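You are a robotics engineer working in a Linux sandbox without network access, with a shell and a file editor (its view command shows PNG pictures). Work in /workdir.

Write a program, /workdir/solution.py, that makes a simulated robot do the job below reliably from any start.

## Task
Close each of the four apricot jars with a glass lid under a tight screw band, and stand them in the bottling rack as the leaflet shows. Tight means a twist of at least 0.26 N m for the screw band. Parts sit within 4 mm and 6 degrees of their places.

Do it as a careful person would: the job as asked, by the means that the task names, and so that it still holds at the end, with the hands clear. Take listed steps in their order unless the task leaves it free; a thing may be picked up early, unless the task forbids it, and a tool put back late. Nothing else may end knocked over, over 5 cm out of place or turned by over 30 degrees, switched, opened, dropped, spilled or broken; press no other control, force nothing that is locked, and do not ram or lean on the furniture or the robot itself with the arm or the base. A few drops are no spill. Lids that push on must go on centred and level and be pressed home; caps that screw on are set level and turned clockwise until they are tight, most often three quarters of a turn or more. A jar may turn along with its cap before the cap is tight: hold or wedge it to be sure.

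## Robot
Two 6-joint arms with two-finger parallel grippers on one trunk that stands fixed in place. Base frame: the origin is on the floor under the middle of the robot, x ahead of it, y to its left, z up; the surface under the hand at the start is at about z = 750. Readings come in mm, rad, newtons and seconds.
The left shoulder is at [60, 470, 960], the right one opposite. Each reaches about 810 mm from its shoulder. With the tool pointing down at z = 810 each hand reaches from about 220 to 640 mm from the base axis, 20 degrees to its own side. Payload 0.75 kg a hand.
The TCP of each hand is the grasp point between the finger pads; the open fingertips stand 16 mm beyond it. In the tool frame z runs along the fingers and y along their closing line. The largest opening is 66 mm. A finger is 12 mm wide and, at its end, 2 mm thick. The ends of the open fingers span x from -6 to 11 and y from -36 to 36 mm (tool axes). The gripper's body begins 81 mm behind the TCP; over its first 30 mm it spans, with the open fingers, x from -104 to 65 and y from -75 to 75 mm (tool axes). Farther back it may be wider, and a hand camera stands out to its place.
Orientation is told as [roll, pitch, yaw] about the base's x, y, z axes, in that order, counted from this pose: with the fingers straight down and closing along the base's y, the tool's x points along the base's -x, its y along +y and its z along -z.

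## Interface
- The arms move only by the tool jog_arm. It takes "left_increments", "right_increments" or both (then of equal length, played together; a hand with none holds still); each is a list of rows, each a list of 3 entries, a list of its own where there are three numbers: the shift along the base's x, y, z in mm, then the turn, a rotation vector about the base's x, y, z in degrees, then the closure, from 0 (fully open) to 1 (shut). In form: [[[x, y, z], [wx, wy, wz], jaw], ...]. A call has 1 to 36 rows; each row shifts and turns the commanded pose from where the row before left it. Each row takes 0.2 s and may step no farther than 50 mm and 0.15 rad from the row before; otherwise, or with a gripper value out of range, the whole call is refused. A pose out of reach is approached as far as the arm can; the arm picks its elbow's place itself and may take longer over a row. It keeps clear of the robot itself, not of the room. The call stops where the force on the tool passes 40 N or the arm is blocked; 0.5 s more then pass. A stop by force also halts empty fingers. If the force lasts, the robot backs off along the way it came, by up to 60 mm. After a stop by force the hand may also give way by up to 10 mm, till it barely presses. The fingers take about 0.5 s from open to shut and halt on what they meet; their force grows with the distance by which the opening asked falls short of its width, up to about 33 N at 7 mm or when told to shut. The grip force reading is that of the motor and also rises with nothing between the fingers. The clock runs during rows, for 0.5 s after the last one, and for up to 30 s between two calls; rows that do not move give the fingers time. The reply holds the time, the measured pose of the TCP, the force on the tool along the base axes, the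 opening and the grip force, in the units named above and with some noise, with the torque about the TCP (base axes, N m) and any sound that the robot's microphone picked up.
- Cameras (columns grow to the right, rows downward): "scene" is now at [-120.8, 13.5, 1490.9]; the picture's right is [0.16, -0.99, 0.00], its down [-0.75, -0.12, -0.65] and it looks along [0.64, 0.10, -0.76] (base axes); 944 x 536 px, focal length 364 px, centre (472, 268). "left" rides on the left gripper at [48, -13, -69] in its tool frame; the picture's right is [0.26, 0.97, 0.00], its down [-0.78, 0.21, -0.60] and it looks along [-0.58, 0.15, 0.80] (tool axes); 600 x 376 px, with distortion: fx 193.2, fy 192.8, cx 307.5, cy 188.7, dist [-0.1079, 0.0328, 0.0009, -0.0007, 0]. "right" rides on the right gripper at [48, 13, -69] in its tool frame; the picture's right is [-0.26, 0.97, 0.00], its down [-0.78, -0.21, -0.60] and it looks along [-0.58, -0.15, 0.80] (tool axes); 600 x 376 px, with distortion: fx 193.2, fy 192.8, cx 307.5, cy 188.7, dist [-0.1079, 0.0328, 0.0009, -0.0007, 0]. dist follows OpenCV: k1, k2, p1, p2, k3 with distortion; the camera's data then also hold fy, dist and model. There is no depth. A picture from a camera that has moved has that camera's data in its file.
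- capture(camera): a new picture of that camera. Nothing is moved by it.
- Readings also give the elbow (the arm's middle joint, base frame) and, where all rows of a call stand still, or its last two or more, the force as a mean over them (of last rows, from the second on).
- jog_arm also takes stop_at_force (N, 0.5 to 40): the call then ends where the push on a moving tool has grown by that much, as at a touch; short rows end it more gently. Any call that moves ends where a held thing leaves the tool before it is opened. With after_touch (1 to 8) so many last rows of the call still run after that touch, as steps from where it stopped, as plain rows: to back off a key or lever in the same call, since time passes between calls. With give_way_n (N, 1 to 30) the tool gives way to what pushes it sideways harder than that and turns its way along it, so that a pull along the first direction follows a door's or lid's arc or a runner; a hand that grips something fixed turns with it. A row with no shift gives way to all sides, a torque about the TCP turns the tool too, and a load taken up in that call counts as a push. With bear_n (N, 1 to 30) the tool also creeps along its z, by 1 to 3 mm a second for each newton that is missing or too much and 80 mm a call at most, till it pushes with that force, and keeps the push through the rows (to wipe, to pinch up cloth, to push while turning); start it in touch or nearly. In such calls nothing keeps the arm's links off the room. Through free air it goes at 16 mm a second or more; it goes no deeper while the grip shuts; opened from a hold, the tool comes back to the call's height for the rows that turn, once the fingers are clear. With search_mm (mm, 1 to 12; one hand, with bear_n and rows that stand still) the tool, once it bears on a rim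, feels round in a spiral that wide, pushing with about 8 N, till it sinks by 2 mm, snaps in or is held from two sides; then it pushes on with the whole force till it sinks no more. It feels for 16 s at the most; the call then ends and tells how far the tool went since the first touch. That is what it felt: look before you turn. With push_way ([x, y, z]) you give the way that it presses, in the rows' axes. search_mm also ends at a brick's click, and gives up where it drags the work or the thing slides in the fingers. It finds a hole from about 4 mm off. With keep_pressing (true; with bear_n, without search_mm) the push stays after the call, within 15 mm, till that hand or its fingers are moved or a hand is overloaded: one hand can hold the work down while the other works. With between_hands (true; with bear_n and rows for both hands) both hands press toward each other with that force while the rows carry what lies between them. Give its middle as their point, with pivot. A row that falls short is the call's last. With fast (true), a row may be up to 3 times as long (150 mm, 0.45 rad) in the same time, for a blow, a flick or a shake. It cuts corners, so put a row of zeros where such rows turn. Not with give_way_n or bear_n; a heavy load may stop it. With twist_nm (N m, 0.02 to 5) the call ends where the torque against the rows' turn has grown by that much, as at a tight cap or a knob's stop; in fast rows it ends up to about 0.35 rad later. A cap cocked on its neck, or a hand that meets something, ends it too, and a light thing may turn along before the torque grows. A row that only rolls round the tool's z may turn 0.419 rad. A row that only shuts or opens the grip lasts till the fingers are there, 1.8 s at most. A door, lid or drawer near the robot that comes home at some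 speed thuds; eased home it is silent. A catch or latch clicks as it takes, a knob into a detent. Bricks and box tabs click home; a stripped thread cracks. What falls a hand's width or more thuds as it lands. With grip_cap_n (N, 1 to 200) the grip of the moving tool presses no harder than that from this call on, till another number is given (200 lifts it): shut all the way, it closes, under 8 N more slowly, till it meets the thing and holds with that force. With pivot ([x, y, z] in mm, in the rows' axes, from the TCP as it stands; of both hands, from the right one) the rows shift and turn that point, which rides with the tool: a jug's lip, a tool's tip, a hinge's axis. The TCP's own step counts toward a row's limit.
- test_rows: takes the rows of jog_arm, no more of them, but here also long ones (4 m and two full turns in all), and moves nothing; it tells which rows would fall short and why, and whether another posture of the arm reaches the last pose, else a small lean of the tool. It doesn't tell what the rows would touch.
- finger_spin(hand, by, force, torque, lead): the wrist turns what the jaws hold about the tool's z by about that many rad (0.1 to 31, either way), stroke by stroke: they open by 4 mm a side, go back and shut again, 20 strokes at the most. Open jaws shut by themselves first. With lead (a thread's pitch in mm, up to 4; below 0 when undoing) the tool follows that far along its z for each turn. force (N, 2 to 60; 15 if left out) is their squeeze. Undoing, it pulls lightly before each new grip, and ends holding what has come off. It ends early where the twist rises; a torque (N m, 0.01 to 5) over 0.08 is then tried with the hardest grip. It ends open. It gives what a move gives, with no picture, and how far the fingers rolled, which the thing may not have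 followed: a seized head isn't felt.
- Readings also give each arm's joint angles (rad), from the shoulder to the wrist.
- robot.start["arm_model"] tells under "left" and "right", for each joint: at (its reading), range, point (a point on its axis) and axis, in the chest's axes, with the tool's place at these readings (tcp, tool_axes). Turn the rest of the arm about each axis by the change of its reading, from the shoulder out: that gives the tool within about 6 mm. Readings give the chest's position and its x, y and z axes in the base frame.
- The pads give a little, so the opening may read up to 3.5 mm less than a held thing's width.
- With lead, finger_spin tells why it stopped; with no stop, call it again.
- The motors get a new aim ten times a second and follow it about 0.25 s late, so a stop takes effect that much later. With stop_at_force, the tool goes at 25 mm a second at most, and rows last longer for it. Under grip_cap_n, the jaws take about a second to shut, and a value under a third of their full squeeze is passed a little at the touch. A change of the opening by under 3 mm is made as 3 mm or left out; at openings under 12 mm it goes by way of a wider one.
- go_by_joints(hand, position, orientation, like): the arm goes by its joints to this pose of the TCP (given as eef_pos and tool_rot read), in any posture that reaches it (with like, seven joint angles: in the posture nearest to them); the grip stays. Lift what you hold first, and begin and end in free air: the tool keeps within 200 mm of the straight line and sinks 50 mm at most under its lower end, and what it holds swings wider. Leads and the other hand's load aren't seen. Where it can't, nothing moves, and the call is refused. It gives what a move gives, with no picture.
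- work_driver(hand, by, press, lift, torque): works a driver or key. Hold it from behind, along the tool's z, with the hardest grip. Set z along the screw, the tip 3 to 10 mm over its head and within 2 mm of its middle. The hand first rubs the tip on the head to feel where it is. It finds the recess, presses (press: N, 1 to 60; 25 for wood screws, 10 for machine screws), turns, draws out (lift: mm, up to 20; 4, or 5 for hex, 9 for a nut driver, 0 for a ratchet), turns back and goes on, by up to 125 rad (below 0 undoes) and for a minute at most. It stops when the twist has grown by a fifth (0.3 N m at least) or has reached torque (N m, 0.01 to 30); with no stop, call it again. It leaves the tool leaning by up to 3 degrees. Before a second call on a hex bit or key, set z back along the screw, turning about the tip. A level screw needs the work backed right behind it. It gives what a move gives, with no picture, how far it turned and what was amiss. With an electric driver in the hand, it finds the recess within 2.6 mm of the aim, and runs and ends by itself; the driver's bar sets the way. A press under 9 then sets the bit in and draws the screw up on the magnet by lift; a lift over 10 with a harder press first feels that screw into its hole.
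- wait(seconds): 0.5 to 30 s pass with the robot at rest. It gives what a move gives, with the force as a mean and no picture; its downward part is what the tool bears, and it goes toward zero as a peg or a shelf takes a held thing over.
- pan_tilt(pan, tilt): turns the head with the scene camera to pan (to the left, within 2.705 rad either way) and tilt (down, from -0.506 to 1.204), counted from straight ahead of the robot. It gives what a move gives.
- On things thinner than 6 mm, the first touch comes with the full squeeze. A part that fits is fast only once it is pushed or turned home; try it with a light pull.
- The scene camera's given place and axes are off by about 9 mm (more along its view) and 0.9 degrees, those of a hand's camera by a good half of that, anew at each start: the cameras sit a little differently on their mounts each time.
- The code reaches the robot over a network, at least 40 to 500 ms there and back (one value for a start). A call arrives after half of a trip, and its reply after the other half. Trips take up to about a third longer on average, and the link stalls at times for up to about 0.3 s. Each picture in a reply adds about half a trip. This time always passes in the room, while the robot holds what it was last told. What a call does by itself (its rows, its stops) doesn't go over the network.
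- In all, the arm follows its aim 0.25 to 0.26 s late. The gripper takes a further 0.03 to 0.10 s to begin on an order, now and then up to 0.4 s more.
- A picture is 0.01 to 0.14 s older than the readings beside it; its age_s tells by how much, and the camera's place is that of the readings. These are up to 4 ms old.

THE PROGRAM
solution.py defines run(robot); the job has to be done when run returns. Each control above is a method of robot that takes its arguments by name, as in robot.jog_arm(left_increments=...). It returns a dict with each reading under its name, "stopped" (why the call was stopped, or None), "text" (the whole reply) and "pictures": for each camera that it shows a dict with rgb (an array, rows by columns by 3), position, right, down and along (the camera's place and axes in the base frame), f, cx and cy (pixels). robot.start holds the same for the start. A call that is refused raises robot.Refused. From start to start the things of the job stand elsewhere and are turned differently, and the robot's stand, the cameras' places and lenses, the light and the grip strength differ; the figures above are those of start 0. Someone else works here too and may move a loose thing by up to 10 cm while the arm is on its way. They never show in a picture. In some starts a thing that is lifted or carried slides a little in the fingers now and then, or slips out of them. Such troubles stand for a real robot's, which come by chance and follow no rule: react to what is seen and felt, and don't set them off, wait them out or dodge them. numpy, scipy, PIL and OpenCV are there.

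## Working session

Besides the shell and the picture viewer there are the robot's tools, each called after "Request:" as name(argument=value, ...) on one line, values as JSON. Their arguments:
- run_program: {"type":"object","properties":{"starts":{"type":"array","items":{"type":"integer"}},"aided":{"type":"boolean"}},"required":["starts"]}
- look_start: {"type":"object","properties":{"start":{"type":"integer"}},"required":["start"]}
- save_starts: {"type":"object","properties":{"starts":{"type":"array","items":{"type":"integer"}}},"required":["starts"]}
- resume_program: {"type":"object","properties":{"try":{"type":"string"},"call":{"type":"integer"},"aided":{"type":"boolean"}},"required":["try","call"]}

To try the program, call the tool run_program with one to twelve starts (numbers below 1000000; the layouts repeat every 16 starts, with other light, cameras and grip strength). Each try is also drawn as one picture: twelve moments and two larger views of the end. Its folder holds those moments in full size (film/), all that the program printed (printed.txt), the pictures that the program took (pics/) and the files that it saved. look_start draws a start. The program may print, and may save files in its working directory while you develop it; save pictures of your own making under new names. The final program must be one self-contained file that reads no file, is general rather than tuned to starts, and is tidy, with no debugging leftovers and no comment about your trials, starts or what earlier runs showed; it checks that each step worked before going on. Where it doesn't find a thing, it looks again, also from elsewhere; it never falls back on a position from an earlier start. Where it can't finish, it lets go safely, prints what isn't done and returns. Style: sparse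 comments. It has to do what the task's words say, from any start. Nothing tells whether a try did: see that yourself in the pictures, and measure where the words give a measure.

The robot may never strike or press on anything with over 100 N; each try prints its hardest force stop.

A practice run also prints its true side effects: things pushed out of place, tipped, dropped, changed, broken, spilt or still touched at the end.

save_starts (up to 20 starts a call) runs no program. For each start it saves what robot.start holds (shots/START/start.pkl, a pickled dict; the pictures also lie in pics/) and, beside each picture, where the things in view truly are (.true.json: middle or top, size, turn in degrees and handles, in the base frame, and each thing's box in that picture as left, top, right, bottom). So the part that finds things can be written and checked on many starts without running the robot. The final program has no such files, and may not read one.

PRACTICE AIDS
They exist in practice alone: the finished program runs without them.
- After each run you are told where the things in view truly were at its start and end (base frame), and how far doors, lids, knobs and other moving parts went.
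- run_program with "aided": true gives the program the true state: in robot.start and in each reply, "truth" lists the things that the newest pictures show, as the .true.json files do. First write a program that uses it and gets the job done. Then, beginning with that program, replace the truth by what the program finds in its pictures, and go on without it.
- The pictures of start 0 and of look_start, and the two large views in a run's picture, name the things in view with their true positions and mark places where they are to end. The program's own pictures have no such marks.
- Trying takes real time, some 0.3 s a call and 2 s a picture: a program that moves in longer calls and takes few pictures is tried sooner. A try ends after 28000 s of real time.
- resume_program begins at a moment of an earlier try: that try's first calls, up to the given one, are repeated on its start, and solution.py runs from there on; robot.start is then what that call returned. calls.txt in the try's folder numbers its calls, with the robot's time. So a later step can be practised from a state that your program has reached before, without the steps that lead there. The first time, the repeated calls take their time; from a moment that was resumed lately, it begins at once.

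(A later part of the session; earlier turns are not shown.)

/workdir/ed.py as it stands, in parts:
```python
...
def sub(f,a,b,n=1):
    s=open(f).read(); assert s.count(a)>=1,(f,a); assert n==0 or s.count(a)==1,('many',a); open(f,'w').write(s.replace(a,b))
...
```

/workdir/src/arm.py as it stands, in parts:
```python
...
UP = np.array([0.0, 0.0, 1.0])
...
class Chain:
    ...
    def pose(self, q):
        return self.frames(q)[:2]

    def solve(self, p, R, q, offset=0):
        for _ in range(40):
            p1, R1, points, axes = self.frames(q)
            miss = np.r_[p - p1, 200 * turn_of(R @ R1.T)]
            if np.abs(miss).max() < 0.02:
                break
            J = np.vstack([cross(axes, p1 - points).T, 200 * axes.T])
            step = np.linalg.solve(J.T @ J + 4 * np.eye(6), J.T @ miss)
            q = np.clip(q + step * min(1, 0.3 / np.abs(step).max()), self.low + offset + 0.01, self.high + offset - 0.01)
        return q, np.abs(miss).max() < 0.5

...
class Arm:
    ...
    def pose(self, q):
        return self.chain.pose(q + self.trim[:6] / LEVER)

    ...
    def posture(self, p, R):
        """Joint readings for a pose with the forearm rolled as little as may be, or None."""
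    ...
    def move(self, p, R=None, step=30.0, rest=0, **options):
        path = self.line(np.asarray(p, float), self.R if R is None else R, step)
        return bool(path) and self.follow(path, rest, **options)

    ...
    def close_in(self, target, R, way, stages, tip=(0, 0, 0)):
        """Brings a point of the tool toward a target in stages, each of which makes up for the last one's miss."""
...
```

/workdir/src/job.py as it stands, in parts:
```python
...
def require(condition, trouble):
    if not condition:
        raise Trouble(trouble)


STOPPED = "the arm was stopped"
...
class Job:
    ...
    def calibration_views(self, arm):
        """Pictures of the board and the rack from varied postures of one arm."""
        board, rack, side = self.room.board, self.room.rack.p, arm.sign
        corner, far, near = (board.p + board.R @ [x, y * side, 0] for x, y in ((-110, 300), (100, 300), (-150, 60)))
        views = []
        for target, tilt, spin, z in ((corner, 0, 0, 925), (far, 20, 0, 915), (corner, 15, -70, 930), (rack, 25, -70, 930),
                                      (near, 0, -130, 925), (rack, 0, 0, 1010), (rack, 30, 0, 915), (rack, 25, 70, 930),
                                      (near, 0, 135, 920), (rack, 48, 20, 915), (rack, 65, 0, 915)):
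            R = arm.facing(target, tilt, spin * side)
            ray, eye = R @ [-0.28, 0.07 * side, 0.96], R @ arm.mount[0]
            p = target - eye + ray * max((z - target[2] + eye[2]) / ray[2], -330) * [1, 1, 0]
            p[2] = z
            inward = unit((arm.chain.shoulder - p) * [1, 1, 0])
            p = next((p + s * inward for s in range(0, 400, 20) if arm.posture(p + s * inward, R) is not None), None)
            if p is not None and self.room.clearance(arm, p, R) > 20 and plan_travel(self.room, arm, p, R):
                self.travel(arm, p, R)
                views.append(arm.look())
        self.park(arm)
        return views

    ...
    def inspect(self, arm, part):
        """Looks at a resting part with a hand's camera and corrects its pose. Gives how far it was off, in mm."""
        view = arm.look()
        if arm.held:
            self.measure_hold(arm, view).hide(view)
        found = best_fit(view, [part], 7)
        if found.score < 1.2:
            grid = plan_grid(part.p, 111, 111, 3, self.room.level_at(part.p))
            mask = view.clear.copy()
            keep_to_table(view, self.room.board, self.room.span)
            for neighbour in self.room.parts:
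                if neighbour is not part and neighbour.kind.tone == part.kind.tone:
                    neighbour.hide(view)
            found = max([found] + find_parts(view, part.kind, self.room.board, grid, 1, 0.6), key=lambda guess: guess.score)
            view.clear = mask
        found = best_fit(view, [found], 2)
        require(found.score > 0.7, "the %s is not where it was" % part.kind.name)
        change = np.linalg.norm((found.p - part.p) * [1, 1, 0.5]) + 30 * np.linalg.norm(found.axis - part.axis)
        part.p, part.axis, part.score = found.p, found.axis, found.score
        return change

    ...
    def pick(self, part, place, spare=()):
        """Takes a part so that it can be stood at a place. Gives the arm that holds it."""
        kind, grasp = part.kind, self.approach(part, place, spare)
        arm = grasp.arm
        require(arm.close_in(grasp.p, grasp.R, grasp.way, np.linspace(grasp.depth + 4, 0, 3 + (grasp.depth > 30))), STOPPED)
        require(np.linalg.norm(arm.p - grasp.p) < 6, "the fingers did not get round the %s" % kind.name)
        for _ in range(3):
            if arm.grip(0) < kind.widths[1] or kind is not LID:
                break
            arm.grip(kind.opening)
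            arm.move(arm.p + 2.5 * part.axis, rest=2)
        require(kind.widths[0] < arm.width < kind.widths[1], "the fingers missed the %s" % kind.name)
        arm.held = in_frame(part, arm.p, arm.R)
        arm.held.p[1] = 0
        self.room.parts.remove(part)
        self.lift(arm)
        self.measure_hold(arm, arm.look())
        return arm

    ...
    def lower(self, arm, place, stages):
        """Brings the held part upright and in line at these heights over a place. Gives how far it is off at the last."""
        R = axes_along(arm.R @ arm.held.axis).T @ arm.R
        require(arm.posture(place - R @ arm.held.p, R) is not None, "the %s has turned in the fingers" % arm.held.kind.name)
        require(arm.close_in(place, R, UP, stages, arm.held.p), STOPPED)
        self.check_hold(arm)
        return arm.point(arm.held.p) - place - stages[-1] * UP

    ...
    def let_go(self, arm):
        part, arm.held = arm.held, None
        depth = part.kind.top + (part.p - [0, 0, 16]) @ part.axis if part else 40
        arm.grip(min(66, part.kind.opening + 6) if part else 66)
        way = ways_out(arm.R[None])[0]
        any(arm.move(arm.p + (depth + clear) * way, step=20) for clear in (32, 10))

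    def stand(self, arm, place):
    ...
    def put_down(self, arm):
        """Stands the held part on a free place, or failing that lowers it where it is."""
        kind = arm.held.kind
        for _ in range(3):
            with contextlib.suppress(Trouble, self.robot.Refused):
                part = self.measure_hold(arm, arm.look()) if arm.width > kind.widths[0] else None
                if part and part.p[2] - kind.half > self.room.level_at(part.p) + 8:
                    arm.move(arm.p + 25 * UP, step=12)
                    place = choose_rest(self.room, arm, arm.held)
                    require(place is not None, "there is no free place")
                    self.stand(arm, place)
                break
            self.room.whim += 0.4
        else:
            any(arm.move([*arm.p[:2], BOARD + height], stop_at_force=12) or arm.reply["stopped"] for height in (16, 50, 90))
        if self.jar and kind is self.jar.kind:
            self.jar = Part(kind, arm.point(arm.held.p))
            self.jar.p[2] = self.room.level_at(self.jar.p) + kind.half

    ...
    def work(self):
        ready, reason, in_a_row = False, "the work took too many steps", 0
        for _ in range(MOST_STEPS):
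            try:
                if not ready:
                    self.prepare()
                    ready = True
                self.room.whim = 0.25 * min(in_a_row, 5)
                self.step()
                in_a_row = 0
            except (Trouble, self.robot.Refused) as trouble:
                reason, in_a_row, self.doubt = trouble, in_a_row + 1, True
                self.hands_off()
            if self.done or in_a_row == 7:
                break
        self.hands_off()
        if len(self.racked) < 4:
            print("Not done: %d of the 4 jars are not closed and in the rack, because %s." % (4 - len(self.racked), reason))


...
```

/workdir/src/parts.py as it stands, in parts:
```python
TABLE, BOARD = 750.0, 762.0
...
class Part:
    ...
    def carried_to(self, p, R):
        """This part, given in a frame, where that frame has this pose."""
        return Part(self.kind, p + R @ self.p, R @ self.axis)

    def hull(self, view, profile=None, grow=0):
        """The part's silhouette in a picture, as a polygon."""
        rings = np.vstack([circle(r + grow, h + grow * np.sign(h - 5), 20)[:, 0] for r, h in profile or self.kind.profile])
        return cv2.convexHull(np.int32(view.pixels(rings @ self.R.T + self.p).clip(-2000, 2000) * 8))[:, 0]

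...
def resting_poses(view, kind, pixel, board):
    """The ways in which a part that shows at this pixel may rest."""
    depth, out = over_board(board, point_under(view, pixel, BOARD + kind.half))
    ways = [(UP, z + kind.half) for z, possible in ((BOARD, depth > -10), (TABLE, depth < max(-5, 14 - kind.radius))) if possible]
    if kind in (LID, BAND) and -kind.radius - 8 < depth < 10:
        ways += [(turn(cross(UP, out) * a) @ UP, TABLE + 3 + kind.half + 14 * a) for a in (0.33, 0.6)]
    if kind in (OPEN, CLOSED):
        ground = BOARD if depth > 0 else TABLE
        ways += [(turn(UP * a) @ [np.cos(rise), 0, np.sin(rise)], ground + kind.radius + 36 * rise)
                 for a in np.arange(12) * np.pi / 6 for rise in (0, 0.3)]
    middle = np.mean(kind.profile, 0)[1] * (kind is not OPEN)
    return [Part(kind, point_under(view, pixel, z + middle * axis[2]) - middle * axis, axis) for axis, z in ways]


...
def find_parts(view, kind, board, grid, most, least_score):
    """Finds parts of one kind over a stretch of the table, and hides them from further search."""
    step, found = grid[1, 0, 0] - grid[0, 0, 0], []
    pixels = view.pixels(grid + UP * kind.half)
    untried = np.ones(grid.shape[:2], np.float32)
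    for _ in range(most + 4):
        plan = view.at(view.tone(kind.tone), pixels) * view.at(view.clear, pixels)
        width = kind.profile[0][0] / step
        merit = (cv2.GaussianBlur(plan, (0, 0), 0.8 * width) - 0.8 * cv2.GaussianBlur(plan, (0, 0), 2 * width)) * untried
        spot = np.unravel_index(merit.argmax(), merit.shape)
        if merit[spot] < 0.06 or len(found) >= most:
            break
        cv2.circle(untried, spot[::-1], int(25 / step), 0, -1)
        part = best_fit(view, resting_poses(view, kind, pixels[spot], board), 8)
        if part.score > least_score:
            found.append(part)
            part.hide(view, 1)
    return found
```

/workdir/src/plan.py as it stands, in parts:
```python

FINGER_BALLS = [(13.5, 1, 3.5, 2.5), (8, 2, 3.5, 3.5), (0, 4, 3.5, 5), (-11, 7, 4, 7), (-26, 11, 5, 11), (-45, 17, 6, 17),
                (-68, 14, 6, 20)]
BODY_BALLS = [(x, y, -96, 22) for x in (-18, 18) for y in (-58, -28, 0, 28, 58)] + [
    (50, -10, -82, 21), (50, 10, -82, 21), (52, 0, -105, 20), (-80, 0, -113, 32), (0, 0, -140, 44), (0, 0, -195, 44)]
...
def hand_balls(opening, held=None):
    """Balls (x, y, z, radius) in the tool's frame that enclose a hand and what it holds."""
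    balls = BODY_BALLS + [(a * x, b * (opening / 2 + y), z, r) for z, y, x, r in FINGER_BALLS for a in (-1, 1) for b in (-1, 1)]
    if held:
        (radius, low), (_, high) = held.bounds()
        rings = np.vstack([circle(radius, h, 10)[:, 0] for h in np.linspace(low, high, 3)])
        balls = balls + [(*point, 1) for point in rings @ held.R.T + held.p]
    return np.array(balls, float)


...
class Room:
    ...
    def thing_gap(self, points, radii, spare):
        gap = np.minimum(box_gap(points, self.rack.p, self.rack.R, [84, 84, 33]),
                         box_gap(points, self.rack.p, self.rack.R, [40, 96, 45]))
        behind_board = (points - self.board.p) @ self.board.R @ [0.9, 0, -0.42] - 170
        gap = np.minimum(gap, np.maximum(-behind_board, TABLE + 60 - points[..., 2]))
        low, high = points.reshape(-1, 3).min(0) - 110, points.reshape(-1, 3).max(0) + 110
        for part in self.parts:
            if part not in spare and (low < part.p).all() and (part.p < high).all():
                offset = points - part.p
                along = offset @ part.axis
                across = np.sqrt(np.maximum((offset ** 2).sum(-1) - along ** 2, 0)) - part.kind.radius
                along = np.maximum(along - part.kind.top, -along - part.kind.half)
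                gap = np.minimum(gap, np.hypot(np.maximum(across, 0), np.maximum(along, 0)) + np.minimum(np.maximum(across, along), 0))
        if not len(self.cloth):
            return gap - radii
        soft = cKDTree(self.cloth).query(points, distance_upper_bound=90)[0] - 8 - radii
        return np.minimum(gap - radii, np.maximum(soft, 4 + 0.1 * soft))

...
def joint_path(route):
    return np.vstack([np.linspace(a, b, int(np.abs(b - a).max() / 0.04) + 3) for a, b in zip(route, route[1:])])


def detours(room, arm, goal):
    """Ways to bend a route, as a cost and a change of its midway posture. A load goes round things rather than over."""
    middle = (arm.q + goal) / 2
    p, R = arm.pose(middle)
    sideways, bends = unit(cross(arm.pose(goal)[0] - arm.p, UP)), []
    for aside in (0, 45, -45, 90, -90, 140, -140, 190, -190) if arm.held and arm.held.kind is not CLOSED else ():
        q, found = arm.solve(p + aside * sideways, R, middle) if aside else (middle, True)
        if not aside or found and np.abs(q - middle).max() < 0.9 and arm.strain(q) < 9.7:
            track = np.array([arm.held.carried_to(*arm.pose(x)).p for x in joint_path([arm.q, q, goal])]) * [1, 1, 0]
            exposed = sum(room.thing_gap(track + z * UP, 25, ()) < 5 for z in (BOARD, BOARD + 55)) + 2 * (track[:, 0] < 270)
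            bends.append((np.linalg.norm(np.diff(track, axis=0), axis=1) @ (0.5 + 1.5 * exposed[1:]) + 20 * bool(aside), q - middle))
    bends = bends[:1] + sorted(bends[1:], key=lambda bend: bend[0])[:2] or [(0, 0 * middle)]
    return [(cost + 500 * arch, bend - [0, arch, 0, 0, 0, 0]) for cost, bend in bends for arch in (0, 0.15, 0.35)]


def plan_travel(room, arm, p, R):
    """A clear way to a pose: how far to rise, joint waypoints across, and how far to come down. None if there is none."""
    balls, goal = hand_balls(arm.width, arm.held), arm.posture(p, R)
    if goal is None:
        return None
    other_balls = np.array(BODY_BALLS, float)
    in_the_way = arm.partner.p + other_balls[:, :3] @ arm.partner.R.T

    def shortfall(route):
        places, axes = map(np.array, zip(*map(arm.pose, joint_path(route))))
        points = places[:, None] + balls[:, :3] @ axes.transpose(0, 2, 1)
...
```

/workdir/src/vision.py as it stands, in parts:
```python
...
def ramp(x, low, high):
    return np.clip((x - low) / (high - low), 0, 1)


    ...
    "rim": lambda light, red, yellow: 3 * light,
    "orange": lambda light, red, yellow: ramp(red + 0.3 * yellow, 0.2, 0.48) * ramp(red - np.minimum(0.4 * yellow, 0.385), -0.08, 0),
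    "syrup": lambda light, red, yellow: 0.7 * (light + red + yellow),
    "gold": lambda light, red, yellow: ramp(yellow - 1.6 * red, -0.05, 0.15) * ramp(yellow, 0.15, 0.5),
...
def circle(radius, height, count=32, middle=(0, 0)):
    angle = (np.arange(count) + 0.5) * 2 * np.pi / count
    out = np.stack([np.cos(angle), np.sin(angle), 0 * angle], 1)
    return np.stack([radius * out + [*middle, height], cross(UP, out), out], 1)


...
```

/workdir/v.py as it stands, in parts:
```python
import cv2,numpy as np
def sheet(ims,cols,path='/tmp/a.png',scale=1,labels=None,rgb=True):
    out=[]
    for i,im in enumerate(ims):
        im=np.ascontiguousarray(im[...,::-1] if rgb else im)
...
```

```bash
cd /workdir; cat > e.py <<'E'
from ed import *
sub(A,"""            q = np.clip(q + step * min(1, 0.3 / np.abs(step).max()), self.low + offset + 0.01, self.high + offset - 0.01)
""","""            step *= min(1, 0.3 / np.abs(step).max())
            q = np.clip(q + step, self.low + offset + 0.01, self.high + offset - 0.01)
""")
sub(V,"""    "orange": lambda light, red, yellow: ramp(red + 0.3 * yellow, 0.2, 0.48) * ramp(red - np.minimum(0.4 * yellow, 0.385), -0.08, 0),
""","""    "orange": lambda light, red, yellow: (ramp(red + 0.3 * yellow, 0.2, 0.48)
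                                          * ramp(red - np.minimum(0.4 * yellow, 0.385), -0.08, 0)),
""")
sub(P,"""        rings = np.vstack([circle(r + grow, h + grow * np.sign(h - 5), 20)[:, 0] for r, h in profile or self.kind.profile])
""","""        profile = profile or self.kind.profile
        rings = np.vstack([circle(r + grow, h + grow * np.sign(h - 5), 20)[:, 0] for r, h in profile])
""")
sub(P,"""    ways = [(UP, z + kind.half) for z, possible in ((BOARD, depth > -10), (TABLE, depth < max(-5, 14 - kind.radius))) if possible]
""","""    levels = (BOARD, depth > -10), (TABLE, depth < max(-5, 14 - kind.radius))
    ways = [(UP, z + kind.half) for z, possible in levels if possible]
""")
sub(P,"""        merit = (cv2.GaussianBlur(plan, (0, 0), 0.8 * width) - 0.8 * cv2.GaussianBlur(plan, (0, 0), 2 * width)) * untried
""","""        blob, around = (cv2.GaussianBlur(plan, (0, 0), size * width) for size in (0.8, 2))
        merit = (blob - 0.8 * around) * untried
""")
sub(L,"""FINGER_BALLS = [(13.5, 1, 3.5, 2.5), (8, 2, 3.5, 3.5), (0, 4, 3.5, 5), (-11, 7, 4, 7), (-26, 11, 5, 11), (-45, 17, 6, 17),
                (-68, 14, 6, 20)]
""","""FINGER_BALLS = [(13.5, 1, 3.5, 2.5), (8, 2, 3.5, 3.5), (0, 4, 3.5, 5), (-11, 7, 4, 7), (-26, 11, 5, 11),
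                (-45, 17, 6, 17), (-68, 14, 6, 20)]
""")
sub(L,"""    balls = BODY_BALLS + [(a * x, b * (opening / 2 + y), z, r) for z, y, x, r in FINGER_BALLS for a in (-1, 1) for b in (-1, 1)]
""","""    balls = BODY_BALLS + [(a * x, b * (opening / 2 + y), z, r)
                          for z, y, x, r in FINGER_BALLS for a in (-1, 1) for b in (-1, 1)]
""")
sub(L,"""                gap = np.minimum(gap, np.hypot(np.maximum(across, 0), np.maximum(along, 0)) + np.minimum(np.maximum(across, along), 0))
""","""                outside = np.hypot(np.maximum(across, 0), np.maximum(along, 0))
                gap = np.minimum(gap, outside + np.minimum(np.maximum(across, along), 0))
""")
sub(L,"""            track = np.array([arm.held.carried_to(*arm.pose(x)).p for x in joint_path([arm.q, q, goal])]) * [1, 1, 0]
            exposed = sum(room.thing_gap(track + z * UP, 25, ()) < 5 for z in (BOARD, BOARD + 55)) + 2 * (track[:, 0] < 270)
            bends.append((np.linalg.norm(np.diff(track, axis=0), axis=1) @ (0.5 + 1.5 * exposed[1:]) + 20 * bool(aside), q - middle))
""","""            track = np.array([arm.held.carried_to(*arm.pose(x)).p for x in joint_path([arm.q, q, goal])]) * [1, 1, 0]
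            exposed = sum(room.thing_gap(track + z * UP, 25, ()) < 5 for z in (BOARD, BOARD + 55))
            exposed += 2 * (track[:, 0] < 270)
            lengths = np.linalg.norm(np.diff(track, axis=0), axis=1)
            bends.append((lengths @ (0.5 + 1.5 * exposed[1:]) + 20 * bool(aside), q - middle))
""")
sub(L,"""    \"\"\"A clear way to a pose: how far to rise, joint waypoints across, and how far to come down. None if there is none.\"\"\"
""","""    \"\"\"A clear way to a pose, or None: how far to rise, joint waypoints across, and how far to come down.\"\"\"
""")
sub(J,"""        for target, tilt, spin, z in ((corner, 0, 0, 925), (far, 20, 0, 915), (corner, 15, -70, 930), (rack, 25, -70, 930),
                                      (near, 0, -130, 925), (rack, 0, 0, 1010), (rack, 30, 0, 915), (rack, 25, 70, 930),
                                      (near, 0, 135, 920), (rack, 48, 20, 915), (rack, 65, 0, 915)):
""","""        for target, tilt, spin, z in ((corner, 0, 0, 925), (far, 20, 0, 915), (corner, 15, -70, 930),
                                      (rack, 25, -70, 930), (near, 0, -130, 925), (rack, 0, 0, 1010),
                                      (rack, 30, 0, 915), (rack, 25, 70, 930), (near, 0, 135, 920),
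                                      (rack, 48, 20, 915), (rack, 65, 0, 915)):
""")
sub(J,"""            found = max([found] + find_parts(view, part.kind, self.room.board, grid, 1, 0.6), key=lambda guess: guess.score)
""","""            others = find_parts(view, part.kind, self.room.board, grid, 1, 0.6)
            found = max([found, *others], key=lambda guess: guess.score)
""")
sub(J,"""        require(arm.close_in(grasp.p, grasp.R, grasp.way, np.linspace(grasp.depth + 4, 0, 3 + (grasp.depth > 30))), STOPPED)
""","""        stages = np.linspace(grasp.depth + 4, 0, 3 + (grasp.depth > 30))
        require(arm.close_in(grasp.p, grasp.R, grasp.way, stages), STOPPED)
""")
sub(J,"""        \"\"\"Brings the held part upright and in line at these heights over a place. Gives how far it is off at the last.\"\"\"
""","""        \"\"\"Brings the held part upright and in line at these heights over a place. Gives its miss at the last.\"\"\"
""")
sub(J,"""        require(arm.posture(place - R @ arm.held.p, R) is not None, "the %s has turned in the fingers" % arm.held.kind.name)
""","""        reachable = arm.posture(place - R @ arm.held.p, R) is not None
        require(reachable, "the %s has turned in the fingers" % arm.held.kind.name)
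""")
sub(J,"""            any(arm.move([*arm.p[:2], BOARD + height], stop_at_force=12) or arm.reply["stopped"] for height in (16, 50, 90))
""","""            for height in (16, 50, 90):
                if arm.move([*arm.p[:2], BOARD + height], stop_at_force=12) or arm.reply["stopped"]:
                    break
""")
sub(J,"""        if len(self.racked) < 4:
            print("Not done: %d of the 4 jars are not closed and in the rack, because %s." % (4 - len(self.racked), reason))
""","""        left = 4 - len(self.racked)
        if left:
            print("Not done: %d of the 4 jars are not closed and in the rack, because %s." % (left, reason))
""")
sub(J,"""        any(arm.move(arm.p + (depth + clear) * way, step=20) for clear in (32, 10))
""","""        if not arm.move(arm.p + (depth + 32) * way, step=20):
            arm.move(arm.p + (depth + 10) * way, step=20)
""")
E
python3 e.py; awk 'length>120 {print FILENAME":"FNR": "length}' src/arm.py src/vision.py src/calib.py src/parts.py src/plan.py src/job.py; ./build.sh dev; cat tcar.py | head -30; cat sm.sh; ls runs | awk -F_ '{print $1}' | sort -u | tail -3; du -sh runs; df -h /workdir | tail -1
```

```text
import sys; layouts=list(map(int,sys.argv[1:])); sys.argv=sys.argv[:1]
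from tplan import *
arms[0].partner,arms[1].partner=arms[1],arms[0]
def setpose(a,p,R,w=66): a.q=a.posture(p,R); a.p,a.R=a.pose(a.q); a.width=w
import lib
new=lib.detours
old=lambda room,arm,goal:[(500*a,-np.array([0,a,0,0,0,0])) for a in (0,.15,.35)]
ST={0:[],1:[]}; tracks=[]
def carry(room,g,part,place,spare):
    arm=g.arm; o=arm.partner; p=o.chain.shoulder+[250,120*o.sign,40]; setpose(o,p,o.facing(p))
    j=Job.__new__(Job); j.room=room; arm.held=in_frame(part,g.p,g.R); setpose(arm,g.p,g.R,part.kind.widths[1]-4)
    p=g.p+35*UP+j.way_in(arm,part,9.7)
    if arm.posture(p,g.R) is None: print('no lift'); return
    setpose(arm,p,g.R,arm.width)
    for mode,f in enumerate((old,new)):
        lib.detours=f; got=[]; j.travel=lambda arm,p,R: got.append((plan_travel(room,arm,p,R),p,R)); t=time.time()
        try: j.carry(arm,place,spare)
        except Trouble as e: print(mode,e); continue
        (rise,route,fall),p,R=got[0]; first=arm.solve(arm.p+rise*UP,arm.R,arm.q)[0]
        tr_=np.array([arm.held.carried_to(*arm.pose(x)).p for x in joint_path([first]+route)]); d=np.linalg.norm(np.diff(tr_[:,:2],axis=0),axis=1)
        far=np.linalg.norm((tr_-place)[1:,:2],axis=1)>60
        if part.kind is not CLOSED: ST[mode].append((time.time()-t,tr_[:,2].max()-part.kind.half-762,d.sum(),d@(far&(room.thing_gap(tr_[1:]*[1,1,0]+UP*817,25,())<0)),d@(box_gap(tr_[1:]*[1,1,0]+UP*762,room.rack.p,room.rack.R,[88,88,9])<0),tr_[:,0].min()))
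        tracks.append((mode,tr_,[(q.p.copy(),q.kind.radius) for q in room.parts],room.rack.p))
    arm.held=None
for s in layouts:
    room=room_of(s)
    for cup in CUPS:
        if not any(p.kind is OPEN for p in room.parts): break
        st=choose_station(room,arms,[]); jar=None
        for k,dz in ((OPEN,0),(LID,46),(BAND,46)):
#!/bin/bash
# usage: sm.sh RUNPREFIX : anomalies of each try
for d in /workdir/runs/$1*/; do echo "== $(basename $d) $(tail -1 $d/log.txt) $(cat $d/printed.txt | cut -c1-150)"; grep -a "!!\|reply\|Error\|NO LINE\|review" $d/log.txt | grep -av "torque grew" | cut -c1-${2:-150} | head -${3:-14}; done
050
051
052
5.1G	runs
/dev/vda        252G  8.5G   73G  11% /
```

```bash
cd /workdir; cat lib.py | head; timeout 300 python3 tcar.py 1 7 2>&1 | tail -8
```

```text
import pickle,sys,glob,time,json
from v import sheet
for f in ('arm','vision','calib','parts','plan','job'):
    try: src=open(f'/workdir/src/{f}.py').read()
    except FileNotFoundError: continue
    exec(compile(src,f'src/{f}.py','exec'))
np.set_printoptions(suppress=True,precision=2,linewidth=220)
def overlay(view,items,k=1,gamma=0.7):
    im=cv2.resize((255*(view.rgb/255.)**gamma).astype(np.uint8),None,fx=k,fy=k,interpolation=cv2.INTER_CUBIC)
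    for shape,p,R in items:
0 24 time,height,length,over tall,over rack,minx mean [  0.07 133.87 377.64  76.6   48.25 324.31] max [  0.17 194.   545.83 251.85 201.52 328.33] min x 319.6804526851736
1 24 time,height,length,over tall,over rack,minx mean [  0.17 127.81 388.97   9.25   0.   323.38] max [  0.5  201.23 548.22 111.83   0.   328.33] min x 304.901383537781
```

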